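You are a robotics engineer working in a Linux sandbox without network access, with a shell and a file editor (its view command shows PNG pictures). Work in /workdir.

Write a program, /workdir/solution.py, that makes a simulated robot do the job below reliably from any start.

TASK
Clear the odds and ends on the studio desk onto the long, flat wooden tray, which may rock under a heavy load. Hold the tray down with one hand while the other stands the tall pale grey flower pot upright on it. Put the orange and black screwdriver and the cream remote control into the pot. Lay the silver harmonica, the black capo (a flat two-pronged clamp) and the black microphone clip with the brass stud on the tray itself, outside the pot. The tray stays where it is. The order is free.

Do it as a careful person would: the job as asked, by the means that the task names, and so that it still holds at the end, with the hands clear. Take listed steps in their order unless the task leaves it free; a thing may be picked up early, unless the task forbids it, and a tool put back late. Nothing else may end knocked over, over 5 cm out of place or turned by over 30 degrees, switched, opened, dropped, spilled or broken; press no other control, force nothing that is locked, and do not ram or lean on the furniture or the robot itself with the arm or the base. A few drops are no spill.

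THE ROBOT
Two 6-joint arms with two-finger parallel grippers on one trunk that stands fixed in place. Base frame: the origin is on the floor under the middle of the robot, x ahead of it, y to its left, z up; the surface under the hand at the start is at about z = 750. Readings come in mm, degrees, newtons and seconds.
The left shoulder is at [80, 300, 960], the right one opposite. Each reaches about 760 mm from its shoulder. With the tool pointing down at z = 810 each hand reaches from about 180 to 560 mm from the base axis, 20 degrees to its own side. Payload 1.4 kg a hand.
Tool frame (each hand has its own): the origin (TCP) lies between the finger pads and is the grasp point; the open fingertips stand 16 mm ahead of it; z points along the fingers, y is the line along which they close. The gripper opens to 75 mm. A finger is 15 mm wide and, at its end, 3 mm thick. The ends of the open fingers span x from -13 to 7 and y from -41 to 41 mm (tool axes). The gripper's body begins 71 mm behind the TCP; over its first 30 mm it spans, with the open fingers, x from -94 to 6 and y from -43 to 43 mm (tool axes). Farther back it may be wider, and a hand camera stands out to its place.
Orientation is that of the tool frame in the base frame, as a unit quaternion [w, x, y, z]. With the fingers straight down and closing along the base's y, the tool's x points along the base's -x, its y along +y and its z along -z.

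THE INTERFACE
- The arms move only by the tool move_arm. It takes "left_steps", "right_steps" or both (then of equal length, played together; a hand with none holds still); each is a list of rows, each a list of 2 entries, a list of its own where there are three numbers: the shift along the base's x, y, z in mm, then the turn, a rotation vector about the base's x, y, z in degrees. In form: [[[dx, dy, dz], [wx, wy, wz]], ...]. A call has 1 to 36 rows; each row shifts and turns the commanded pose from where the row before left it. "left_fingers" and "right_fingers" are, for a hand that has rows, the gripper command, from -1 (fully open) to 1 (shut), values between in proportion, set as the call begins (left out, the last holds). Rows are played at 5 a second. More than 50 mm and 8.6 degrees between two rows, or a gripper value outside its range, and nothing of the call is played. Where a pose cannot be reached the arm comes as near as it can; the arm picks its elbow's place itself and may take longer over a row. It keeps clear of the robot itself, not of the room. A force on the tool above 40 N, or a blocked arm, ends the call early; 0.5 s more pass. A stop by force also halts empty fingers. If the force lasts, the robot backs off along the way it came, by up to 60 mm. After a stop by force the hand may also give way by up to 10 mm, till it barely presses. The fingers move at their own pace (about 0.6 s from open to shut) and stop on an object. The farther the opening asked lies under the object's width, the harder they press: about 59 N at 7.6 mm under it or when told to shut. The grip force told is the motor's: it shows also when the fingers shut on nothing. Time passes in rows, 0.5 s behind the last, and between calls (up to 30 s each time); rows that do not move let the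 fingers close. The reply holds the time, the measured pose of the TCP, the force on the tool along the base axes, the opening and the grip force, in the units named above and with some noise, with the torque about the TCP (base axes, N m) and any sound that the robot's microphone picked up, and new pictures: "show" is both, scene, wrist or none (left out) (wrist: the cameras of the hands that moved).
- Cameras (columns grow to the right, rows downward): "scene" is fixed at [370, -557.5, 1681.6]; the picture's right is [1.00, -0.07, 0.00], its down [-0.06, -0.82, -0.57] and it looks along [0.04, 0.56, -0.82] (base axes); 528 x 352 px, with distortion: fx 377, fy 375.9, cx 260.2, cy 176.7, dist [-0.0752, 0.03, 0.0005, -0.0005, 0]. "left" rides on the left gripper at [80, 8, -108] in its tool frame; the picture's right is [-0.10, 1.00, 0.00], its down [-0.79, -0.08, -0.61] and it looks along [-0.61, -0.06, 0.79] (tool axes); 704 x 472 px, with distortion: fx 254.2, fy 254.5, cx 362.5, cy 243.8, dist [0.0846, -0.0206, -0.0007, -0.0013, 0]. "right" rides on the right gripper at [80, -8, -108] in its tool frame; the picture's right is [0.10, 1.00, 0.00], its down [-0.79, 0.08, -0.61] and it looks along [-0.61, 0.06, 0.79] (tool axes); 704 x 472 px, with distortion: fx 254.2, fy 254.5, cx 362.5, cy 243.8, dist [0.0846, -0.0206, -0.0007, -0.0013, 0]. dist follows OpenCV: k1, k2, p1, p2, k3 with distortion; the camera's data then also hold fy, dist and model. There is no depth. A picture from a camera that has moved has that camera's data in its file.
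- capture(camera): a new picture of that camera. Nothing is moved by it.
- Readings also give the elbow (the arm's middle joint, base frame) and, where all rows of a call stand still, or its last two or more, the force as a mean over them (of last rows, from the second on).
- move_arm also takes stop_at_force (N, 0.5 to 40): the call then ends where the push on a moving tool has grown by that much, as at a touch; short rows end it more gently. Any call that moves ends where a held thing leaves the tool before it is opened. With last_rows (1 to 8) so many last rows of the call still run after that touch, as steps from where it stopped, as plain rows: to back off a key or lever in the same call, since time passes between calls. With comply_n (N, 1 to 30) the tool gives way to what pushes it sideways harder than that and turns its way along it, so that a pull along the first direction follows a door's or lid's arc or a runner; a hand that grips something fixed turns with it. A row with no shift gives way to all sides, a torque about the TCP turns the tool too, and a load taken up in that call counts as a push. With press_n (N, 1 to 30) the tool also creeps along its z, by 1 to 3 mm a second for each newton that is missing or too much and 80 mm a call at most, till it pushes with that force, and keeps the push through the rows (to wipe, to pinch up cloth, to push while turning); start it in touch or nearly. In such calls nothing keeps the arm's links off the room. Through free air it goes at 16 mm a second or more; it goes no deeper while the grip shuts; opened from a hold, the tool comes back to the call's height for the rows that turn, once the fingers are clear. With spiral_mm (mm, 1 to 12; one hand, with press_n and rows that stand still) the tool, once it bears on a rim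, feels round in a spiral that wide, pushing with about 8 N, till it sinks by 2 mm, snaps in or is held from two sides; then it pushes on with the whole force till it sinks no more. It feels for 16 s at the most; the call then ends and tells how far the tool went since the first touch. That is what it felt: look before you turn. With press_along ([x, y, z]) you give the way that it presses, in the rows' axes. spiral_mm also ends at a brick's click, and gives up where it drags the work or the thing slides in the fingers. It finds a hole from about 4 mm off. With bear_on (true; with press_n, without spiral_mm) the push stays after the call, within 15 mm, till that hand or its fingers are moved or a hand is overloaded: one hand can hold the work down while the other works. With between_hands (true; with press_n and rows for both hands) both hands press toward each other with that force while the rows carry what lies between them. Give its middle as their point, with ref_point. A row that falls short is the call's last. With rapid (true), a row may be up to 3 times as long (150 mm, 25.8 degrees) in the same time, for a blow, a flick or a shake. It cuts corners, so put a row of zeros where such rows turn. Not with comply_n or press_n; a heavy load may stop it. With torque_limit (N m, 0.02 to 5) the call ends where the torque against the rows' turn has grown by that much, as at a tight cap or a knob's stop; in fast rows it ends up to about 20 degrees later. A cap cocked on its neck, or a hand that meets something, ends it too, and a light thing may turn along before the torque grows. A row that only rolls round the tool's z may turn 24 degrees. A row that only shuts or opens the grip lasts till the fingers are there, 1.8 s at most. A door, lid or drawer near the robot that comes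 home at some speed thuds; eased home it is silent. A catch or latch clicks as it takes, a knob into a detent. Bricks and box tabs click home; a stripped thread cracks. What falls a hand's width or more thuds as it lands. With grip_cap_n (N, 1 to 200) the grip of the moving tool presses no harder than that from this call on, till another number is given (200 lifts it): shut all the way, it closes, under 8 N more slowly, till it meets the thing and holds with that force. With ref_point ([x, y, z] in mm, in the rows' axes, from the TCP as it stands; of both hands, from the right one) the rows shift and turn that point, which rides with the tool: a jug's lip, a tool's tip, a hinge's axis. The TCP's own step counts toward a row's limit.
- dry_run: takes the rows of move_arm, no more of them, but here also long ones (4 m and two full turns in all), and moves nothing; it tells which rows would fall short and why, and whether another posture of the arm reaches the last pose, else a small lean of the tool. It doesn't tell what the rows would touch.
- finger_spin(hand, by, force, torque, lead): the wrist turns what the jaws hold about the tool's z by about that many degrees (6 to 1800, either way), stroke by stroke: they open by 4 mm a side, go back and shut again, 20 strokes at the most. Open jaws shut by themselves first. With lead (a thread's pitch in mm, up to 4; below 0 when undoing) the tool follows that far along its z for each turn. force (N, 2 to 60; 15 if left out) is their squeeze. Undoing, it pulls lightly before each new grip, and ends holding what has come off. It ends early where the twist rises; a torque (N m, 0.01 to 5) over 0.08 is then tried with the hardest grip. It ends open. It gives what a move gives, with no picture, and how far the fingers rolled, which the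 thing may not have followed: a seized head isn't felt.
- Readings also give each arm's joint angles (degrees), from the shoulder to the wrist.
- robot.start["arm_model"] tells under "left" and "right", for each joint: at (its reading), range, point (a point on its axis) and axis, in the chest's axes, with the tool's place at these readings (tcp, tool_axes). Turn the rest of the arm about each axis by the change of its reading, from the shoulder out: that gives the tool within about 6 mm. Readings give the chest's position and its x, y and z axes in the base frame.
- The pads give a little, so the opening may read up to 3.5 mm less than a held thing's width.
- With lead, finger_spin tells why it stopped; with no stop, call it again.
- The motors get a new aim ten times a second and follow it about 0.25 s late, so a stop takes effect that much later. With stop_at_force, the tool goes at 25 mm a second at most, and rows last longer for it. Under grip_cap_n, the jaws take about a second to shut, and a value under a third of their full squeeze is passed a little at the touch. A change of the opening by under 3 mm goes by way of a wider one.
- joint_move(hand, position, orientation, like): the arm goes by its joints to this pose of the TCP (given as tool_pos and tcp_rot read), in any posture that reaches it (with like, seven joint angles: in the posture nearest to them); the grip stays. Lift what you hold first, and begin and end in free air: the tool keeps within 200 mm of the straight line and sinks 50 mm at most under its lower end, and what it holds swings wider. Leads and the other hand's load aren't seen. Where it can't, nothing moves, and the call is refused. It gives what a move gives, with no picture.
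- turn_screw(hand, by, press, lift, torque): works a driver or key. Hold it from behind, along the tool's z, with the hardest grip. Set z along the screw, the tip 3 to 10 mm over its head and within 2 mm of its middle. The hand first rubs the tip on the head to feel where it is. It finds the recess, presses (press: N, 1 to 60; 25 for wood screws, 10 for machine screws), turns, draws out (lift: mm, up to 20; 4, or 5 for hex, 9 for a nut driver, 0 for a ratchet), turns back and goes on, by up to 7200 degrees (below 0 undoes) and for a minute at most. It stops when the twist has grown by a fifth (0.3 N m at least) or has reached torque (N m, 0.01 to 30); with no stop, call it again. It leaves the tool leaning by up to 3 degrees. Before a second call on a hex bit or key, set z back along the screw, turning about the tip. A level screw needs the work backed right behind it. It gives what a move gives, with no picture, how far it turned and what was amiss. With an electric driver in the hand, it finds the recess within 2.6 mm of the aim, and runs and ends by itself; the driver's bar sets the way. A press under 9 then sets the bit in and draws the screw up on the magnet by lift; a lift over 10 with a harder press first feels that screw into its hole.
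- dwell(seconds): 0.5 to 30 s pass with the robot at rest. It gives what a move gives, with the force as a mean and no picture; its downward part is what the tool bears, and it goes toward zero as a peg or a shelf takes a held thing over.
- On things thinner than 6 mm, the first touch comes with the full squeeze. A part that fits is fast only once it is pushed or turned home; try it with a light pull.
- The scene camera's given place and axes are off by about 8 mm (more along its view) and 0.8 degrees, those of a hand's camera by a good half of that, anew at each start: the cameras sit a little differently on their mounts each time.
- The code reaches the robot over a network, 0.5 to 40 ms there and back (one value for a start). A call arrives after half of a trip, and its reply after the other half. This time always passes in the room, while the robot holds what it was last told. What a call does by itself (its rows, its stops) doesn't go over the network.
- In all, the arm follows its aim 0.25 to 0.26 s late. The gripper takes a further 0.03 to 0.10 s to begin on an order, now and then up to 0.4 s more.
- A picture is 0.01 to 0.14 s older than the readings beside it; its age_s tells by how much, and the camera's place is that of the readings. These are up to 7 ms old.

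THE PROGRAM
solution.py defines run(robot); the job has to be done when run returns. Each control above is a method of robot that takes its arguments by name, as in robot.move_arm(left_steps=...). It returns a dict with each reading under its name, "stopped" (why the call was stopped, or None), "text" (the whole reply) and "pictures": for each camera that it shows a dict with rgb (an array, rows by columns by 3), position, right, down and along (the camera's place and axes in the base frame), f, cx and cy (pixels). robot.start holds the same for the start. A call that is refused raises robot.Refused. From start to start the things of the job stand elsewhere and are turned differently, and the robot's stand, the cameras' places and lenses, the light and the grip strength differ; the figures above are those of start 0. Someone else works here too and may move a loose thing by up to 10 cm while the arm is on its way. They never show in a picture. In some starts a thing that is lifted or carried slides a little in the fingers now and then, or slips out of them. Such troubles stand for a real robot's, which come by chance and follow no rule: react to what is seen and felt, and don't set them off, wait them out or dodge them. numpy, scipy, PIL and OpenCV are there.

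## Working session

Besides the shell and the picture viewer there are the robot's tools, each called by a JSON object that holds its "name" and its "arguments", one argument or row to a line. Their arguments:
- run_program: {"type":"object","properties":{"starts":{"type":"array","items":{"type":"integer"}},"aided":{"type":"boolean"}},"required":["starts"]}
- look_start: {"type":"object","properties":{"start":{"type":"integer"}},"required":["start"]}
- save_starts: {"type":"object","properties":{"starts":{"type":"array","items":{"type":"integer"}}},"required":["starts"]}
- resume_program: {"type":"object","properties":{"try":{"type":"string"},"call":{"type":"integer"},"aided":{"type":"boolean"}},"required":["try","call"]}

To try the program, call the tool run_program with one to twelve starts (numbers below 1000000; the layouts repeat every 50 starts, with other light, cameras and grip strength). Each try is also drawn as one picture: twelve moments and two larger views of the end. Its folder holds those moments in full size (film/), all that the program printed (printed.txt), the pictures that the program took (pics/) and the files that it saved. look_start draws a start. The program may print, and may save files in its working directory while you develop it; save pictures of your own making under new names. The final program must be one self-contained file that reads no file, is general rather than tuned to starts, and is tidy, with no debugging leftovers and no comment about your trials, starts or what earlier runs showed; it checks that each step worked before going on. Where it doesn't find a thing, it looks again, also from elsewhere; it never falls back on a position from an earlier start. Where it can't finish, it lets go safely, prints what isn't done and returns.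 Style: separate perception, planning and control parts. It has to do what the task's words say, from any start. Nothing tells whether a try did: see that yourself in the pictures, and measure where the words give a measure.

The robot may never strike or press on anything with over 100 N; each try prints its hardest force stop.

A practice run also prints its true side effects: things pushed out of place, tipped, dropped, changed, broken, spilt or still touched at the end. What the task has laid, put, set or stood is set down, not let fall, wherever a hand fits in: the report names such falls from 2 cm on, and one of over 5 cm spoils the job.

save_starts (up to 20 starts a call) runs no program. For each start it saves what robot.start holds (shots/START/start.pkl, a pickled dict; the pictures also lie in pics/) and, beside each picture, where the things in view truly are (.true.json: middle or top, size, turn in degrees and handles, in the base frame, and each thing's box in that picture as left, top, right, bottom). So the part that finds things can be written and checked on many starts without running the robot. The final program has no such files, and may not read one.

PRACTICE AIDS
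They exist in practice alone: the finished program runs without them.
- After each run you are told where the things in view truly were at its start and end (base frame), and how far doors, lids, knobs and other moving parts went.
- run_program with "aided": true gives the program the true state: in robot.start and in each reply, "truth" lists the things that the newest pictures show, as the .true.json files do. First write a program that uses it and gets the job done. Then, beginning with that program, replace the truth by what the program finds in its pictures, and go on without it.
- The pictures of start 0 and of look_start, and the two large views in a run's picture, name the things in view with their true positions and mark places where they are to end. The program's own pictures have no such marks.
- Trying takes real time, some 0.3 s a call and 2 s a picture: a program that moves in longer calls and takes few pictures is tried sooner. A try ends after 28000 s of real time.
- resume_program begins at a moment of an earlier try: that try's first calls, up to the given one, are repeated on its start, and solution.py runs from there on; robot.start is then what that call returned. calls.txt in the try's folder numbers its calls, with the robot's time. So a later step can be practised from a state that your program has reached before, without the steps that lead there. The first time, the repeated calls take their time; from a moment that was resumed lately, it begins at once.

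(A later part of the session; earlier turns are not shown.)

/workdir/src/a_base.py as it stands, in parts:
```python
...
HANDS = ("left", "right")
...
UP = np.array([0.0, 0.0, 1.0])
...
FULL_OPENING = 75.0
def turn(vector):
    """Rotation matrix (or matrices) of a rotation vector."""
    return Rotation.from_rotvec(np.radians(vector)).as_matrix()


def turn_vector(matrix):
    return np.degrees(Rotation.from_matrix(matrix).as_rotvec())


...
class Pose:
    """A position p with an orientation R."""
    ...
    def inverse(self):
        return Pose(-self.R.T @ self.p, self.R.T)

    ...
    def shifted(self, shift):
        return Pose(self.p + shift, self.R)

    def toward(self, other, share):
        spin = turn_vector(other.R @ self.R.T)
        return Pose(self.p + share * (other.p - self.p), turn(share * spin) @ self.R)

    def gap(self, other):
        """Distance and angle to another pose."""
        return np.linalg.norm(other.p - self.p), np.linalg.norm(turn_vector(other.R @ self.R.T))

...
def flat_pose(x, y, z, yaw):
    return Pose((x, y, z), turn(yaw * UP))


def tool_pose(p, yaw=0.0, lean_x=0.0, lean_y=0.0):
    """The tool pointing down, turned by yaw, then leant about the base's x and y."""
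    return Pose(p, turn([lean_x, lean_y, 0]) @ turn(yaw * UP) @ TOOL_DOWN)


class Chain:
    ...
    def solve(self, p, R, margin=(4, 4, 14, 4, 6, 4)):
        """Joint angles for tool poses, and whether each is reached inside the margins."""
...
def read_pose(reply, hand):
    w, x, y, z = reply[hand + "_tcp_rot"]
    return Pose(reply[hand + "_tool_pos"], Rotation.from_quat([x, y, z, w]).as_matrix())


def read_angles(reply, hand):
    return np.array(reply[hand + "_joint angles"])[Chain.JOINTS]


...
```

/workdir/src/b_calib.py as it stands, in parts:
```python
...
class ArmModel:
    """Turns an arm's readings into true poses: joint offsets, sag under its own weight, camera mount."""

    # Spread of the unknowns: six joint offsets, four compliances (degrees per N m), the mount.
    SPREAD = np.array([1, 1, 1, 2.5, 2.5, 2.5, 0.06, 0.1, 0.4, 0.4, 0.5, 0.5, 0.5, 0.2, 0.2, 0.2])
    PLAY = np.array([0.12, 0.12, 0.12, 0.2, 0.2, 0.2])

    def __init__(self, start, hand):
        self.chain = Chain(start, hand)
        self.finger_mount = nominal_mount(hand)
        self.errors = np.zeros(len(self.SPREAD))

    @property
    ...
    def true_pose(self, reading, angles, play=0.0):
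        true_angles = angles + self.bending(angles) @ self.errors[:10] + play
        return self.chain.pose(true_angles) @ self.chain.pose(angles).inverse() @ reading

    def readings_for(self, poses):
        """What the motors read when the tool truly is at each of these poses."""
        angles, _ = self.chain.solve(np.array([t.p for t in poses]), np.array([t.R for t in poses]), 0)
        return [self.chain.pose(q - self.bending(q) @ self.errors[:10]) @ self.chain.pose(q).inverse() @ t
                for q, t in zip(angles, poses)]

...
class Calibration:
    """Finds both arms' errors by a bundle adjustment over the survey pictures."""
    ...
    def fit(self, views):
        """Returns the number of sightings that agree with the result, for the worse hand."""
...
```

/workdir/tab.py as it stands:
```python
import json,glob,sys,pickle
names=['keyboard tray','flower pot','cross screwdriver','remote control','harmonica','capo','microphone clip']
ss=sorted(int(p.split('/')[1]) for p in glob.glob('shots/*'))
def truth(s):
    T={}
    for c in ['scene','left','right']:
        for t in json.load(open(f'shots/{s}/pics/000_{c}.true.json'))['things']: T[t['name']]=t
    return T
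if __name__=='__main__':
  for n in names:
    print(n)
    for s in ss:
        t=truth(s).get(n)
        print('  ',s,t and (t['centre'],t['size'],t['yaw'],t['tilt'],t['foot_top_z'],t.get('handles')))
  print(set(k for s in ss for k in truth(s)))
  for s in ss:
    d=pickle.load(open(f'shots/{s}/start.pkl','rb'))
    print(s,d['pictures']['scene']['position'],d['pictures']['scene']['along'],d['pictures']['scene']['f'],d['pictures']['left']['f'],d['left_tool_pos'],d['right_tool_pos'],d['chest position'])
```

View /workdir/pics/a.png

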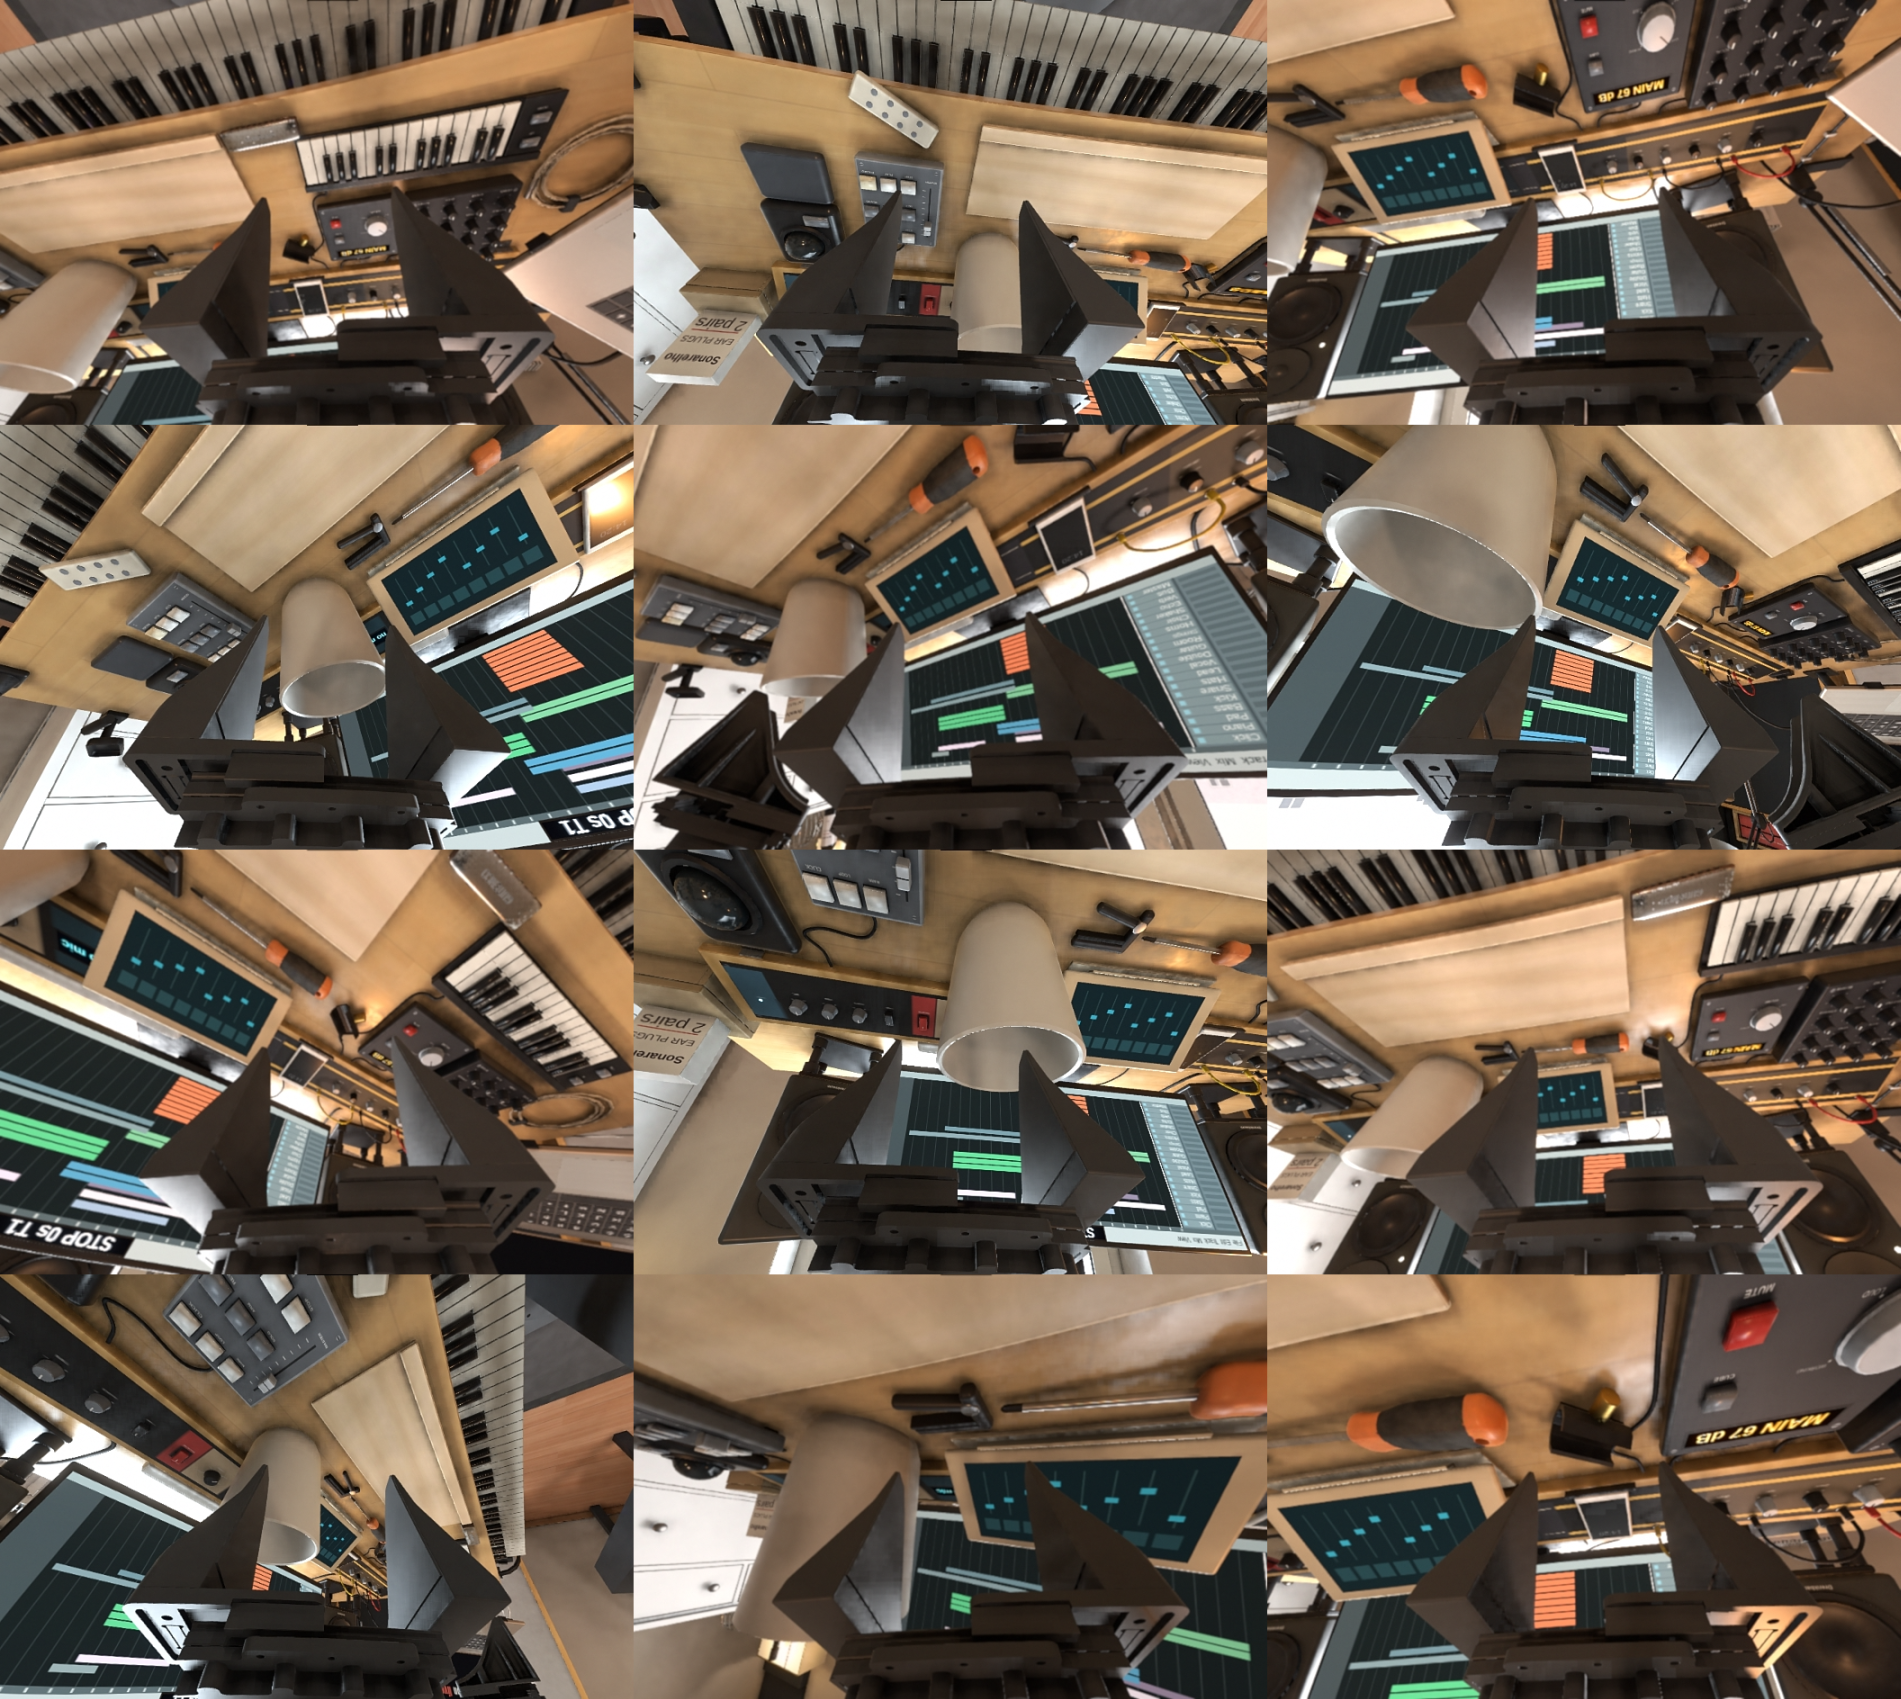

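```bash
cd /workdir; sed -i 's/SPREAD = np.array(\[1, 1, 1, 2.5, 2.5, 2.5,/SPREAD = np.array([0.7, 0.7, 0.7, 2.5, 2.5, 3.5,/' src/b_calib.py
cat > src/e_control.py <<'E'

# =============================================================================
# Control: moving the arms
# =============================================================================


class Trouble(Exception):
    """A step did not work."""


class Arms:
    """Moves the hands through true poses, making up for the joints' friction."""

    FRICTION_LAG = np.array([0.13, 0.55, 0.3, 0.27, 0.27, 0.27])
    ROWS_PER_CALL = 34
    STILL = [[0, 0, 0], [0, 0, 0]]

    def __init__(self, robot, calibration):
        self.robot, self.calibration = robot, calibration
        self.reply = robot.start
        self.lead = {hand: np.zeros(6) for hand in HANDS}

    def angles(self, hand):
        return read_angles(self.reply, hand)

    def pose(self, hand):
        return self.calibration.arms[hand].true_pose(read_pose(self.reply, hand), self.angles(hand))

    def opening(self, hand):
        return self.reply[hand + "_width"]

    def view(self, hand):
        """The picture that came with the last move."""
        return self.calibration.view(self.reply, hand)

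    def rows(self, hand, waypoints, step):
        """Rows through the waypoints, and by how much each joint is then led to overcome its friction."""
        arm = self.calibration.arms[hand]
        path = interpolate([read_pose(self.reply, hand)] + arm.readings_for(waypoints), step, min(6.5, step / 2))
        angles, _ = arm.chain.solve(np.array([t.p for t in path]), np.array([t.R for t in path]), 0)
        leads = [self.lead[hand]]
        for change in np.diff(angles, axis=0):
            leads.append(np.clip(leads[-1] + 12 * change, -self.FRICTION_LAG, self.FRICTION_LAG))
        aims = [arm.chain.pose(q + lead) @ arm.chain.pose(q).inverse() @ pose
                for q, lead, pose in zip(angles, leads, path)]
        return ([[(b.p - a.p).tolist(), turn_vector(b.R @ a.R.T).tolist()] for a, b in zip(aims, aims[1:])],
                leads[-1])

    def play(self, rows, **options):
        """Plays rows for one hand or both; returns why they were stopped, if they were."""
        count = max(len(r) for r in rows.values())
        show = options.pop("show", "none")
        for first in range(0, count, self.ROWS_PER_CALL):
            last = min(count, first + self.ROWS_PER_CALL)
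            rest = [self.STILL] * 2 if last == count and show != "none" else []
            steps = {hand + "_steps": (r + [self.STILL] * count)[first:last] + rest for hand, r in rows.items()}
            self.reply = self.robot.move_arm(**steps, **options, show=show if rest else "none")
            log(self, rows, options)  #DBG
            if self.reply["stopped"]:
                return self.reply["stopped"]
        return None

    def move_both(self, waypoints, step=35, **options):
        rows = {}
        for hand, poses in waypoints.items():
            rows[hand], self.lead[hand] = self.rows(hand, poses, step)
        return self.play(rows, **options)

    def move(self, hand, waypoints, step=35, **options):
        return self.move_both({hand: waypoints}, step, **options)

    def settle(self, hand, pose, within=1.0):
        """Corrects what is left between the hand and a pose in free air."""
        for _ in range(3):
            if self.pose(hand).gap(pose)[0] > within:
                self.move(hand, [pose], 10)

    def set_opening(self, hand, opening, **options):
        self.play({hand: [self.STILL] * 5}, **{hand + "_fingers": 1 - 2 * opening / FULL_OPENING}, **options)
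        return self.opening(hand)
E
cat >> src/a_base.py <<'E'


def interpolate(waypoints, step, turn_step):
    """Poses along straight lines through the waypoints, the first one included."""
    path = [waypoints[0]]
    for a, b in zip(waypoints, waypoints[1:]):
        distance, angle = a.gap(b)
        count = int(max(distance / step, angle / turn_step)) + 1
        path += [a.toward(b, (i + 1) / count) for i in range(count)]
    return path
E
cat > dev/dbg.txt <<'E'

import pickle, time
np.set_printoptions(precision=1, suppress=True, linewidth=200)
LOG = []
NOTES = []
def note(*a):
    NOTES.append(" ".join(str(x) for x in a))
def log(arms, rows, options):
    L = arms.reply
    LOG.append(L)
    for h in rows:
        P = arms.pose(h)
        note(f"  #{len(LOG)} t{L['time_s']:.0f} {h[0]} n{len(rows[h])}", options or "", P.p, "z", P.R[:, 2].round(2).tolist(), "F", L.get(h + "_mean force") or L[h + "_ft_force"], "w", L[h + "_width"], L[h + "_grasp_force"], "pic" if L.get("pictures") else "", (L["stopped"] or "")[:110], *[f"{k}={v}" for k, v in L.items() if "sound" in k or "heard" in k])
def dump(robot, **extra):
    open("notes.txt", "w").write("\n".join(NOTES) + "\n")
    pickle.dump(dict(log=[robot.start] + LOG, **extra), open("log.pkl", "wb"))
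E
cat > dev/exp1.txt <<'E'

SURVEY=[((370,290,975),(0,0,0)),((440,300,985),(-50,-10,-10)),((530,270,990),(0,0,-25)),((520,130,990),(-25,-10,-25)),((470,140,990),(45,0,-15)),((390,130,985),(0,0,-8))]
def run(robot):
    cal=Calibration(robot.start); A=Arms(robot,cal)
    T={t['name']:t for t in robot.start['truth']}
    def upd():
        T.update({t['name']:t for t in A.reply.get('truth',[])})
    def go(h,P,step=35,**k):
        A.move(h,[P],step,**k); note('err',A.pose(h).p-P.p); upd()
    try:
        views=[A.view(h) for h in HANDS]
        for i in range(6):
            p,a=SURVEY[i];q,b=SURVEY[(0,5,4,3,2,1)[i]]
            A.move_both({'left':[tool_pose(p,*a)],'right':[tool_pose((q[0],-q[1],q[2]),-b[0],-b[1],b[2])]},show='wrist')
            views+=[A.view(h) for h in HANDS]
        note(cal.fit(views))
        c=np.array(T['keyboard tray']['centre']); pot=np.array(T['flower pot']['centre'])
        # pot: pinch the rim on its right side
        G=tool_pose((pot[0],pot[1]-70,915),0,0,-25)
        A.set_opening('right',40)
        go('right',G.shifted([0,0,70]),show='wrist')
        pot=np.array(T['flower pot']['centre']);G=tool_pose((pot[0],pot[1]-70,915),0,0,-25)
        go('right',G.shifted([0,0,45]),10); A.settle('right',G.shifted([0,0,45]))
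        go('right',G,10,show='wrist')
        H=tool_pose((c[0],c[1]+160,774),0,0,-10)
        go('left',H.shifted([0,0,40])); A.set_opening('left',30)
        go('left',H.shifted([0,0,10]),10)
        go('left',H.shifted([0,0,-10]),2,stop_at_force=5)
        A.play({'left':[A.STILL]*5},press_n=6,bear_on=True,press_along=[0,0,-1]); note(A.reply['text'])
        A.set_opening('right',0,show='wrist')
        go('right',G.shifted([0,0,45]),8,show='both'); note(T['flower pot'])
        G2=tool_pose((c[0]+12,c[1]-110-70,923),0,0,-25)
        go('right',G2.shifted([0,0,30]),15,show='both'); note(T['flower pot'])
        go('right',G2.shifted([0,0,12]),5)
        for k in range(3):
            go('right',G2.shifted([0,0,-5]),2,stop_at_force=6,show='both'); note(T['flower pot'],T['keyboard tray'])
        A.set_opening('right',40,show='both');upd(); note(T['flower pot'],A.reply['left_ft_force'])
        go('right',G2.shifted([0,0,70]),15)
        go('left',H.shifted([0,0,60]),15)
        # remote
        go('right',tool_pose((380,-310,980)))
        for k in range(2):
            r=T['remote control']; RP=flat_pose(*r['centre'],r['yaw'])
            yaw=(r['yaw']+90)%180-90
            G=tool_pose(np.r_[(RP.p+turn(yaw*UP)@[0,38,0])[:2],767.5],yaw-90,0,0)
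            A.set_opening('right',55)
            go('right',G.shifted([0,0,50]),show='both')
        go('right',G.shifted([0,0,20]),10);A.settle('right',G.shifted([0,0,20]))
        go('right',G,3,stop_at_force=6,show='wrist')
        A.set_opening('right',0,show='wrist')
        go('right',G.shifted([0,0,40]),10,show='both'); note(T['remote control'])
        pot=np.array(T['flower pot']['centre'])
        go('right',tool_pose((330,G.p[1],880),-90,0,0))
        go('right',tool_pose((340,-290,1000),0,0,0))
        go('right',tool_pose((pot[0]+38,pot[1],1000),0,0,-10),show='both')
        go('right',tool_pose((pot[0]+38,pot[1],935),0,0,-30),8,show='both'); note(T['remote control'])
        A.set_opening('right',50,show='both');upd(); note(T['remote control'],A.reply['text'])
        go('right',tool_pose((pot[0]+38,pot[1],1000),0,0,-10),show='both')
        go('right',tool_pose((pot[0]+70,pot[1],1020),0,0,0),show='both')
        go('right',tool_pose((360,-290,1000),0,0,0))
    finally:
        dump(robot,errors={h:(cal.arms[h].errors,cal.arms[h].finger_mount.p,cal.arms[h].finger_mount.R) for h in HANDS})
E
cat src/*.py dev/dbg.txt dev/exp1.txt > solution.py; python -c "
from tab import *
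for s in range(12):
    T=truth(s); print(s,[(T[n]['centre'][:2],T[n]['yaw']) for n in names if n in T])"
```

```text
0 [([400.0, -10.0], -90.0), ([570.0, -170.0], -90.0), ([530.0, 100.0], -90.0), ([351.0, -301.0], -3.0), ([335.0, 269.0], -90.0), ([524.0, -48.0], -90.0), ([528.0, 252.0], -96.0)]
1 [([450.0, -60.0], -90.0), ([620.0, -220.0], -90.0), ([580.0, 50.0], -90.0), ([374.0, -350.0], 170.0), ([389.0, 202.0], 162.0), ([574.0, -98.0], -90.0), ([500.0, 202.0], -90.0)]
2 [([400.0, 40.0], -90.0), ([570.0, -120.0], -90.0), ([530.0, 150.0], -90.0), ([328.0, -377.0], -171.0), ([354.0, 311.0], -174.0), ([524.0, 2.0], -90.0), ([459.0, 309.0], 179.0)]
3 [([450.0, -10.0], -90.0), ([620.0, -170.0], -90.0), ([587.0, 115.0], 87.0), ([387.0, -307.0], 3.0), ([385.0, 269.0], -90.0), ([574.0, -48.0], -90.0), ([500.0, 252.0], -90.0)]
4 [([500.0, 40.0], -90.0), ([670.0, -120.0], -90.0), ([630.0, 150.0], -90.0), ([450.0, -255.0], 4.0), ([448.0, 293.0], 178.0), ([624.0, 2.0], -90.0), ([550.0, 302.0], -90.0)]
5 [([450.0, -10.0], -90.0), ([620.0, -170.0], -90.0), ([580.0, 100.0], -90.0), ([378.0, -395.0], 6.0), ([385.0, 269.0], -90.0), ([574.0, -48.0], -90.0), ([500.0, 252.0], -90.0)]
6 [([450.0, -60.0], -90.0), ([620.0, -220.0], -90.0), ([577.0, 56.0], -87.0), ([386.0, -351.0], 164.0), ([385.0, 219.0], -90.0), ([574.0, -98.0], -90.0), ([500.0, 202.0], -90.0)]
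7 [([450.0, -60.0], -90.0), ([619.0, -233.0], -88.0), ([580.0, 50.0], -90.0), ([372.0, -380.0], 169.0), ([385.0, 219.0], -90.0), ([574.0, -98.0], -90.0), ([591.0, 209.0], -132.0)]
8 [([450.0, -60.0], -90.0), ([620.0, -220.0], -90.0), ([580.0, 50.0], -90.0), ([379.0, -391.0], 153.0), ([385.0, 219.0], -90.0), ([574.0, -98.0], -90.0), ([606.0, 211.0], 143.0)]
9 [([400.0, -10.0], -90.0), ([570.0, -170.0], -90.0), ([528.0, 144.0], 89.0), ([335.0, -315.0], 0.0), ([335.0, 269.0], -90.0), ([524.0, -48.0], -90.0), ([450.0, 252.0], -90.0)]
10 [([450.0, -10.0], -90.0), ([620.0, -170.0], -90.0), ([580.0, 100.0], -90.0), ([385.0, -315.0], 0.0), ([367.0, 341.0], -93.0), ([574.0, -48.0], -90.0), ([500.0, 252.0], -90.0)]
11 [([500.0, -10.0], -90.0), ([670.0, -170.0], -90.0), ([624.0, 106.0], -88.0), ([448.0, -345.0], -174.0), ([435.0, 269.0], -90.0), ([624.0, -48.0], -90.0), ([550.0, 252.0], -90.0)]
```

{"name": "run_program", "arguments": {
  "starts": [0],
  "aided": true
}}

```text
start 0: the program ran to its end; ended at 101 s after 47 calls; force stops 0; side effects: none; picture: runs/005_start0/film.png
truly, at the start (base frame, mm): capo middle [524.0, -48.0, 756.0], turned -90.0 degrees; keyboard tray middle [400.0, -10.0, 757.0], turned -90.0 degrees; flower pot middle [570.0, -170.0, 843.0], turned -90.0 degrees; cross screwdriver middle [530.0, 100.0, 765.0], turned -90.0 degrees; remote control middle [351.0, -301.0, 755.0], turned -3.0 degrees; harmonica middle [335.0, 269.0, 760.0], turned -90.0 degrees; microphone clip middle [528.0, 252.0, 765.0], turned -96.0 degrees; stop key middle [421.0, -323.0, 779.0], slid to -0.0 (shut 0.0, open 3.0); play key middle [421.0, -351.0, 779.0], slid to -0.0 (shut 0.0, open 3.0); fifth c mini keyboard key middle [381.0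, 320.0, 767.0], turned to -0.0 degrees (shut 0.0, open 3.0); fourth a sharp mini keyboard key middle [398.0, 347.0, 773.0], turned to -0.0 degrees (shut 0.0, open 3.0); fourth b mini keyboard key middle [379.0, 338.0, 767.0], turned to -0.0 degrees (shut 0.0, open 3.0); fourth g sharp mini keyboard key middle [399.0, 365.0, 773.0], turned to -0.0 degrees (shut 0.0, open 3.0); solo key middle [472.0, -323.0, 779.0], slid to -0.0 (shut 0.0, open 3.0); fourth a mini keyboard key middle [376.0, 357.0, 767.0], turned to -0.0 degrees (shut 0.0, open 3.0); record key middle [421.0, -379.0, 779.0], slid to -0.0 (shut 0.0, open 3.0)
truly, at the end (base frame, mm): capo middle [524.0, -48.0, 756.0], turned -90.0 degrees; keyboard tray middle [400.0, -10.0, 757.0], turned -90.0 degrees; flower pot middle [419.0, -116.0, 851.0], turned -101.0 degrees; cross screwdriver middle [530.0, 100.0, 765.0], turned -90.0 degrees; remote control middle [351.0, -301.0, 755.0], turned -3.0 degrees; harmonica middle [335.0, 269.0, 760.0], turned -90.0 degrees; microphone clip middle [528.0, 252.0, 765.0], turned -96.0 degrees; third a sharp piano key middle [306.0, 144.0, 682.0], turned to -0.0 degrees (shut 0.0, open 4.0); third g sharp piano key middle [306.0, 168.0, 682.0], turned to -0.0 degrees (shut 0.0, open 4.0); third f sharp piano key middle [306.0, 191.0, 682.0], turned to -0.0 degrees (shut 0.0, open 4.0); fifth c mini keyboard key middle [381.0, 320.0, 767.0], turned to -0.0 degrees (shut 0.0, open 3.0); fourth c sharp piano key middle [306.0, 97.0, 682.0], turned to -0.0 degrees (shut 0.0, open 4.0); fourth d sharp piano key middle [306.0, 74.0, 682.0], turned to -0.0 degrees (shut 0.0, open 4.0); third d sharp piano key middle [306.0, 238.0, 682.0], turned to -0.0 degrees (shut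 0.0, open 4.0); fourth b mini keyboard key middle [379.0, 338.0, 767.0], turned to -0.0 degrees (shut 0.0, open 3.0); fourth a sharp mini keyboard key middle [398.0, 347.0, 773.0], turned to -0.0 degrees (shut 0.0, open 3.0)
truly, parts that move: stop key slides from 0 (shut) to 3 (open) mm: -0 at the start, -0 to -0 on the way, -0 at the end; play key slides from 0 (shut) to 3 (open) mm: -0 at the start, -0 to -0 on the way, -0 at the end; fifth c mini keyboard key turns from 0 (shut) to 3 (open) degrees: -0 at the start, -0 to -0 on the way, -0 at the end; fourth a sharp mini keyboard key turns from 0 (shut) to 3 (open) degrees: -0 at the start, -0 to -0 on the way, -0 at the end; fourth b mini keyboard key turns from 0 (shut) to 3 (open) degrees: -0 at the start, -0 to -0 on the way, -0 at the end; fourth g sharp mini keyboard key turns from 0 (shut) to 3 (open) degrees: -0 at the start, -0 to -0 on the way, -0 at the end; solo key slides from 0 (shut) to 3 (open) mm: -0 at the start, -0 to -0 on the way, -0 at the end; fourth a mini keyboard key turns from 0 (shut) to 3 (open) degrees: -0 at the start, -0 to -0 on the way, -0 at the end
```

```bash
cd /workdir/runs/005_start0; tail -n +13 notes.txt | sed "s/'name': //; s/'size': \[[^]]*\], //" | cut -c1-330
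```

```text
270
  #7 t31 r n5 {'right_fingers': -0.06666666666666665} [ 431.3 -305.7  982.1] z [0.12, 0.21, -0.97] F [1.93, 0.15, 0.48] w 40.2 0.1  
  #8 t34 r n8  [ 570.1 -240.8  984.2] z [0.42, -0.0, -0.91] F [-9.32, -2.36, -4.12] w 40.2 0.1 pic 
err [ 0.1 -0.8 -0.8]
  #9 t35 r n3  [ 570.2 -239.6  957.6] z [0.42, -0.0, -0.91] F [6.3, 0.2, 2.8] w 40.2 0.2  
err [ 0.2  0.4 -2.4]
  #10 t36 r n1  [ 569.3 -239.8  959.2] z [0.42, -0.0, -0.91] F [-0.4, -0.2, -0.4] w 40.2 0.0  
  #11 t36 r n1  [ 570.  -240.6  959.9] z [0.42, 0.0, -0.91] F [0.8, 0.0, -0.7] w 40.2 0.0  
  #12 t38 r n5  [ 570.2 -239.5  915.7] z [0.43, -0.0, -0.9] F [7.78, 0.67, 1.39] w 40.2 0.0 pic 
err [0.2 0.5 0.7]
  #13 t40 l n5  [401.4 148.6 813.2] z [0.18, 0.0, -0.98] F [0.1, -1.0, 3.2] w 75.2 0.1  
err [ 1.4 -1.4 -0.8]
  #14 t42 l n5 {'left_fingers': 0.19999999999999996} [400.5 149.7 812.1] z [0.18, 0.0, -0.98] F [0.26, -0.59, 1.5] w 30.3 0.1  
  #15 t43 l n3  [400.  149.  785.9] z [0.17, -0.0, -0.99] F [0.1, -0.6, 2.2] w 30.3 0.0  
err [-0.  -1.   1.9]
  #16 t46 l n12 {'stop_at_force': 5} [401.1 150.5 772.4] z [0.18, 0.0, -0.98] F [3.3, -1.0, -0.1] w 30.3 0.1  stopped in row 10 (left hand): the force on the tool changed by as much as was asked; the commanded pose now l
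err [1.1 0.5 8.4]
  #17 t47 l n5 {'press_n': 6, 'bear_on': True, 'press_along': [0, 0, -1]} [401.  150.4 771.9] z [0.18, 0.0, -0.98] F [-1.26, 0.11, 5.42] w 30.3 0.0  
time_s: 47.1
left_tool_pos: [398.2, 158.8, 773.1]
left_tcp_rot: [0.072, -0.022, 0.997, 0.003]
left_ft_force: [-1.5, 0.6, 5.8]
left_mean force: [-1.26, 0.11, 5.42]
left_still pressing with: 6
left_wrist_torque: [0.03, 0.02, -0.04]
left_width: 30.3
left_grasp_force: 0.0
left_joint angles: [21.4, 36.3, 0.0, 105.5, 30.8, 93.4, 23.8]
left_elbow: [225.7, 232.9, 1172.3]
right_tool_pos: [578.6, -227.6, 924.7]
right_tcp_rot: [0.247, -0.011, 0.969, -0.009]
right_ft_force: [-0.7, 0.6, -0.1]
right_mean force: [-0.23, -0.15, -0.24]
right_wrist_torque: [0.0, 0.01, 0.01]
right_width: 40.2
right_grasp_force: 0.2
right_joint angles: [9.0, 41.9, 0.0, 61.8, 48.1, 95.0, 6.5]
right_elbow: [257.4, -270.7, 1154.6]
left joints allow a turn about the tool's z of: [150.0, -90.0]
chest position: [-0.0, 0.2, 960.1]
chest axes: [[1.0, 0.0, 0.0001], [0.0, 1.0, 0.0], [-0.0001, 0.0, 1.0]]
  #18 t49 r n5 {'right_fingers': 1.0} [ 568.1 -237.8  916.3] z [0.42, 0.01, -0.91] F [-2.1, -0.5, -0.03] w 6.4 59.2 pic 
  #19 t51 r n6  [ 558.9 -249.3  928.9] z [0.34, -0.05, -0.94] F [-12.51, -1.47, -10.16] w 6.4 59.4 pic 
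err [-11.1  -9.3 -31.1]
{'flower pot', 'centre': [559.0, -179.0, 851.0], 'yaw': -98.0, 'tilt': 8, 'foot_top_z': [744.0, 958.0]}
  #20 t54 r n11  [ 409.1 -195.7  955.9] z [0.41, -0.03, -0.91] F [7.12, 2.24, -4.63] w 6.4 58.4 pic 
err [-2.9 -5.7  2.9]
{'flower pot', 'centre': [414.0, -129.0, 875.0], 'yaw': -99.0, 'tilt': 4, 'foot_top_z': [776.0, 975.0]}
  #21 t56 r n5  [ 408.9 -192.   934.9] z [0.42, -0.01, -0.91] F [-4.3, -1.3, -6.7] w 6.4 59.7  
err [-3.1 -2.  -0.1]
  #22 t58 r n9 {'stop_at_force': 6} [ 409.2 -190.9  929.6] z [0.42, -0.0, -0.91] F [0.2, -0.3, -1.3] w 6.3 59.3 pic stopped in row 5 (right hand): the force on the tool changed by as much as was asked; the commanded pose now l
err [-2.8 -0.9 11.6]
{'flower pot', 'centre': [415.0, -121.0, 853.0], 'yaw': -99.0, 'tilt': 2, 'foot_top_z': [756.0, 950.0]} {'name': 'keyboard tray', 'centre': [400.0, -10.0, 757.0], 'size': [440.0, 150.0, 14.0], 'yaw': -90.0, 'tilt': 0, 'foot_top_z': [750.0, 764.0]}
  #23 t59 r n6 {'stop_at_force': 6} [ 409.5 -191.8  929.4] z [0.42, -0.0, -0.91] F [0.3, -0.3, 0.7] w 6.3 59.2 pic stopped in row 6 (right hand): the force on the tool changed by as much as was asked; the commanded pose now l
err [-2.5 -1.8 11.4]
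{'flower pot', 'centre': [415.0, -121.0, 853.0], 'yaw': -99.0, 'tilt': 2, 'foot_top_z': [756.0, 950.0]} {'name': 'keyboard tray', 'centre': [400.0, -10.0, 757.0], 'size': [440.0, 150.0, 14.0], 'yaw': -90.0, 'tilt': 0, 'foot_top_z': [750.0, 764.0]}
  #24 t61 r n6 {'stop_at_force': 6} [ 409.6 -192.   929.1] z [0.42, -0.0, -0.91] F [0.7, 0.7, 0.4] w 6.3 59.5 pic stopped in row 4 (right hand): the force on the tool changed by as much as was asked; the commanded pose now l
err [-2.4 -2.  11.1]
{'flower pot', 'centre': [415.0, -121.0, 853.0], 'yaw': -99.0, 'tilt': 2, 'foot_top_z': [756.0, 949.0]} {'name': 'keyboard tray', 'centre': [400.0, -10.0, 757.0], 'size': [440.0, 150.0, 14.0], 'yaw': -90.0, 'tilt': 0, 'foot_top_z': [750.0, 764.0]}
  #25 t63 r n5 {'right_fingers': -0.06666666666666665} [ 409.4 -191.4  929.2] z [0.42, -0.0, -0.91] F [-0.12, -0.01, -0.03] w 39.9 0.2 pic 
{'flower pot', 'centre': [412.0, -123.0, 851.0], 'yaw': -99.0, 'tilt': 0, 'foot_top_z': [758.0, 943.0]} [-2.5, 0.2, 10.7]
  #26 t64 r n5  [ 413.5 -189.7  993.1] z [0.43, 0.01, -0.9] F [-2.6, -0.1, -2.4] w 39.9 0.1  
err [1.5 0.3 0.1]
  #27 t66 l n5  [398.1 148.9 820.5] z [0.17, -0.0, -0.99] F [-0.3, 1.0, -4.4] w 30.3 0.2  
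err [ -1.9  -1.1 -13.5]
  #28 t67 r n5  [ 378.5 -310.3  982.5] z [0.0, 0.0, -1.0] F [-1.5, 1.1, -1.5] w 39.9 0.1  
err [-1.5 -0.3  2.5]
  #29 t69 r n5 {'right_fingers': -0.46666666666666656} [ 379.2 -310.6  982.4] z [0.0, 0.0, -1.0] F [-0.51, 0.5, -0.17] w 54.6 0.1  
  #30 t73 r n15  [ 348.3 -260.   822.5] z [-0.02, 0.02, -1.0] F [-0.76, -3.13, 4.25] w 54.6 0.2 pic 
err [-4.7  3.1  5. ]
  #31 t75 r n5 {'right_fingers': -0.46666666666666656} [ 348.2 -259.9  822.4] z [-0.02, 0.02, -1.0] F [-1.08, -3.08, 4.27] w 54.6 0.1  
  #32 t76 r n1  [ 349.9 -259.7  820.4] z [-0.01, 0.02, -1.0] F [-1.31, -2.54, 6.59] w 54.6 0.0 pic 
err [-3.1  3.3  2.9]
  #33 t77 r n4  [ 355.2 -267.5  784. ] z [0.0, -0.03, -1.0] F [-1.7, -0.8, 6.1] w 54.3 0.0  
err [ 2.2 -4.4 -3.5]
  #34 t78 r n1  [ 354.4 -265.5  784.8] z [0.0, -0.02, -1.0] F [3.7, -0.6, -1.3] w 54.6 0.1  
  #35 t78 r n1  [ 354.9 -265.5  786.3] z [0.01, -0.01, -1.0] F [2.8, -0.2, -2.4] w 54.6 0.0  
  #36 t79 r n1  [ 353.5 -262.   788. ] z [0.0, 0.0, -1.0] F [0.5, -0.6, -2.2] w 54.6 0.0  
  #37 t81 r n7 {'stop_at_force': 6} [ 353.  -262.3  779.8] z [0.0, 0.01, -1.0] F [-2.3, -0.3, 0.8] w 54.6 0.0 pic stopped in row 5 (right hand): the force on the tool changed by as much as was asked; the commanded pose now l
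err [ 0.   0.7 12.3]
  #38 t84 r n5 {'right_fingers': 1.0} [ 351.7 -262.4  779.8] z [-0.0, 0.01, -1.0] F [-0.74, 0.03, 0.0] w 0.2 45.8 pic 
  #39 t85 r n3  [ 351.9 -262.4  808.8] z [-0.0, -0.01, -1.0] F [-0.27, 0.0, -3.06] w 0.2 45.6 pic 
err [-1.1  0.6  1.3]
{'remote control', 'centre': [351.0, -301.0, 755.0], 'yaw': -3.0, 'tilt': 0, 'foot_top_z': [750.0, 761.0]}
  #40 t86 r n3  [ 331.3 -261.4  881.7] z [0.0, 0.01, -1.0] F [-0.7, 0.0, -4.3] w 0.2 45.4  
err [1.3 1.6 1.7]
  #41 t90 r n14  [ 343.1 -291.  1000.1] z [0.0, 0.0, -1.0] F [-4.5, -0.9, -2.0] w 0.2 45.2  
err [ 3.1 -1.   0.1]
  #42 t92 r n7  [ 462.1 -114.9 1000.4] z [0.19, 0.01, -0.98] F [-7.0, -3.95, -4.34] w 0.2 45.1 pic 
err [5.1 1.1 0.4]
  #43 t94 r n8  [ 452.6 -116.9  934.7] z [0.48, -0.02, -0.88] F [5.57, 2.39, 0.97] w 0.2 45.3 pic 
err [-4.4 -0.9 -0.3]
{'remote control', 'centre': [351.0, -301.0, 755.0], 'yaw': -3.0, 'tilt': 0, 'foot_top_z': [750.0, 761.0]}
  #44 t97 r n5 {'right_fingers': -0.33333333333333326} [ 452.3 -116.8  934.8] z [0.49, -0.02, -0.87] F [2.47, 0.92, -0.06] w 50.1 0.0 pic 
{'remote control', 'centre': [351.0, -301.0, 755.0], 'yaw': -3.0, 'tilt': 0, 'foot_top_z': [750.0, 761.0]} time_s: 96.7
left_tool_pos: [396.2, 156.8, 822.8]
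left_tcp_rot: [0.069, -0.015, 0.998, 0.0]
left_ft_force: [0.0, -0.4, -0.2]
left_mean force: [-0.04, 0.41, -0.09]
left_wrist_torque: [-0.01, 0.02, 0.01]
left_width: 30.3
left_grasp_force: 0.1
left_joint angles: [21.7, 30.4, 0.0, 102.0, 40.3, 93.1, 23.2]
left_elbow: [203.0, 244.0, 1189.3]
right_tool_pos: [457.1, -104.7, 943.2]
right_tcp_rot: [0.281, -0.012, 0.96, -0.006]
right_ft_force: [1.9, -0.2, -0.1]
right_mean force: [2.47, 0.92, -0.06]
right_wrist_torque: [0.01, 0.01, 0.02]
right_width: 50.1
right_grasp_force: 0.0
right_joint angles: [29.8, 20.3, 0.0, 91.5, 39.3, 105.9, 24.3]
right_elbow: [156.0, -243.8, 1208.6]
right joints allow a turn about the tool's z of: [90.0, -150.0]
chest position: [0.1, 0.2, 960.1]
chest axes: [[1.0, 0.0, 0.0], [0.0, 1.0, 0.0], [0.0, 0.0, 1.0]]
  #45 t98 r n3  [ 458.6 -113.6 1000.8] z [0.19, 0.01, -0.98] F [-7.27, -3.17, -3.15] w 50.1 0.1 pic 
err [1.6 2.4 0.8]
  #46 t99 r n2  [ 458.6 -113.6 1000.9] z [0.19, 0.01, -0.98] F [-5.3, -2.4, -3.1] w 50.1 0.0 pic 
err [-30.4   2.4 -19.1]
  #47 t101 r n6  [ 355.8 -291.9  998.9] z [-0.03, -0.0, -1.0] F [-0.3, 0.0, -1.3] w 50.1 0.1  
err [-4.2 -1.9 -1.1]
```

View /workdir/runs/005_start0/film.png

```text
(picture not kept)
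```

```bash
cd /workdir; sed -n 25,32p runs/005_start0/calls.txt | cut -c1-200
cat > dev/exp2.txt <<'E'

def run(robot):
    D=pickle.load(open('/workdir/runs/005_start0/log.pkl','rb'))
    cal=Calibration(D['log'][0]); A=Arms(robot,cal)
    for h in HANDS: cal.arms[h].errors=D['errors'][h][0]; cal.arms[h].finger_mount=Pose(*D['errors'][h][1:])
    note('arm_model' in robot.start)
    T={t['name']:t for t in D['log'][0]['truth']}
    def upd():
        T.update({t['name']:t for t in A.reply.get('truth',[])})
    def go(h,P,step=35,**k):
        A.move(h,[P],step,**k); note('err',A.pose(h).p-P.p); upd()
    try:
        A.set_opening('right',55)
        for k in range(2):
            r=T['remote control']; RP=flat_pose(*r['centre'],r['yaw'])
            yaw=(r['yaw']+90)%180-90
            G=tool_pose(np.r_[(RP.p+turn(yaw*UP)@[0,-42,0])[:2],768],yaw-90,0,0)
            go('right',G.shifted([0,0,50]),show='both')
        go('right',G.shifted([0,0,20]),10);A.settle('right',G.shifted([0,0,20]))
        go('right',G,4,show='wrist')
        A.set_opening('right',0,show='wrist')
        go('right',G.shifted([0,0,40]),10,show='both'); note(T['remote control'])
        pot=np.array(T['flower pot']['centre'])
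        go('right',tool_pose((360,-320,900),-90,0,0))
        go('right',tool_pose((380,-290,990),0,0,0))
        go('right',tool_pose((pot[0]+42,pot[1],990),0,0,-10),show='both')
        go('right',tool_pose((pot[0]+38,pot[1],935),0,0,-30),8,show='both'); note(T['remote control'])
        A.set_opening('right',50,show='both');upd(); note(T['remote control'],A.reply['text'][-300:])
        go('right',tool_pose((pot[0]+38,pot[1],995),0,0,-10),show='both')
        go('right',tool_pose((360,-290,995),0,0,0))
    finally:
        dump(robot)
E
cat src/*.py dev/dbg.txt dev/exp2.txt > solution.py
```

```text
25 62.8 s move_arm
26 64.3 s move_arm
27 65.8 s move_arm
28 67.4 s move_arm
29 69.1 s move_arm
30 73.0 s move_arm
31 74.6 s move_arm
32 75.7 s move_arm
```

{"name": "resume_program", "arguments": {
  "try": "005_start0",
  "call": 28,
  "aided": true
}}

```text
start 0: the program ran to its end; ended at 99 s after 17 calls; force stops 0; side effects: none; picture: runs/006_start0/film.png
truly, at the start (base frame, mm): capo middle [524.0, -48.0, 756.0], turned -90.0 degrees; keyboard tray middle [400.0, -10.0, 757.0], turned -90.0 degrees; flower pot middle [570.0, -170.0, 843.0], turned -90.0 degrees; cross screwdriver middle [530.0, 100.0, 765.0], turned -90.0 degrees; remote control middle [351.0, -301.0, 755.0], turned -3.0 degrees; harmonica middle [335.0, 269.0, 760.0], turned -90.0 degrees; microphone clip middle [528.0, 252.0, 765.0], turned -96.0 degrees; stop key middle [421.0, -323.0, 779.0], slid to -0.0 (shut 0.0, open 3.0); play key middle [421.0, -351.0, 779.0], slid to -0.0 (shut 0.0, open 3.0); fifth c mini keyboard key middle [381.0, 320.0, 767.0], turned to -0.0 degrees (shut 0.0, open 3.0); fourth a sharp mini keyboard key middle [398.0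, 347.0, 773.0], turned to -0.0 degrees (shut 0.0, open 3.0); fourth b mini keyboard key middle [379.0, 338.0, 767.0], turned to -0.0 degrees (shut 0.0, open 3.0); fourth g sharp mini keyboard key middle [399.0, 365.0, 773.0], turned to -0.0 degrees (shut 0.0, open 3.0); solo key middle [472.0, -323.0, 779.0], slid to -0.0 (shut 0.0, open 3.0); fourth a mini keyboard key middle [376.0, 357.0, 767.0], turned to -0.0 degrees (shut 0.0, open 3.0); record key middle [421.0, -379.0, 779.0], slid to -0.0 (shut 0.0, open 3.0)
truly, at the end (base frame, mm): capo middle [524.0, -48.0, 756.0], turned -90.0 degrees; keyboard tray middle [400.0, -10.0, 757.0], turned -90.0 degrees; flower pot middle [412.0, -123.0, 851.0], turned -99.0 degrees; cross screwdriver middle [530.0, 100.0, 765.0], turned -90.0 degrees; remote control middle [351.0, -301.0, 755.0], turned -3.0 degrees; harmonica middle [335.0, 269.0, 760.0], turned -90.0 degrees; microphone clip middle [528.0, 252.0, 765.0], turned -96.0 degrees; third a sharp piano key middle [306.0, 144.0, 682.0], turned to -0.0 degrees (shut 0.0, open 4.0); third g sharp piano key middle [306.0, 168.0, 682.0], turned to -0.0 degrees (shut 0.0, open 4.0); third f sharp piano key middle [306.0, 191.0, 682.0], turned to -0.0 degrees (shut 0.0, open 4.0); fifth c mini keyboard key middle [381.0, 320.0, 767.0], turned to -0.0 degrees (shut 0.0, open 3.0); fourth c sharp piano key middle [306.0, 97.0, 682.0], turned to -0.0 degrees (shut 0.0, open 4.0); fourth d sharp piano key middle [306.0, 74.0, 682.0], turned to -0.0 degrees (shut 0.0, open 4.0); third d sharp piano key middle [306.0, 238.0, 682.0], turned to -0.0 degrees (shut 0.0, open 4.0); fourth b mini keyboard key middle [379.0, 338.0, 767.0], turned to -0.0 degrees (shut 0.0,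 open 3.0); fourth a sharp mini keyboard key middle [398.0, 347.0, 773.0], turned to -0.0 degrees (shut 0.0, open 3.0)
truly, parts that move: stop key slides from 0 (shut) to 3 (open) mm: -0 at the start, -0 to -0 on the way, -0 at the end; play key slides from 0 (shut) to 3 (open) mm: -0 at the start, -0 to -0 on the way, -0 at the end; fifth c mini keyboard key turns from 0 (shut) to 3 (open) degrees: -0 at the start, -0 to -0 on the way, -0 at the end; fourth a sharp mini keyboard key turns from 0 (shut) to 3 (open) degrees: -0 at the start, -0 to -0 on the way, -0 at the end; fourth b mini keyboard key turns from 0 (shut) to 3 (open) degrees: -0 at the start, -0 to -0 on the way, -0 at the end; fourth g sharp mini keyboard key turns from 0 (shut) to 3 (open) degrees: -0 at the start, -0 to -0 on the way, -0 at the end; solo key slides from 0 (shut) to 3 (open) mm: -0 at the start, -0 to -0 on the way, -0 at the end; fourth a mini keyboard key turns from 0 (shut) to 3 (open) degrees: -0 at the start, -0 to -0 on the way, -0 at the end
```

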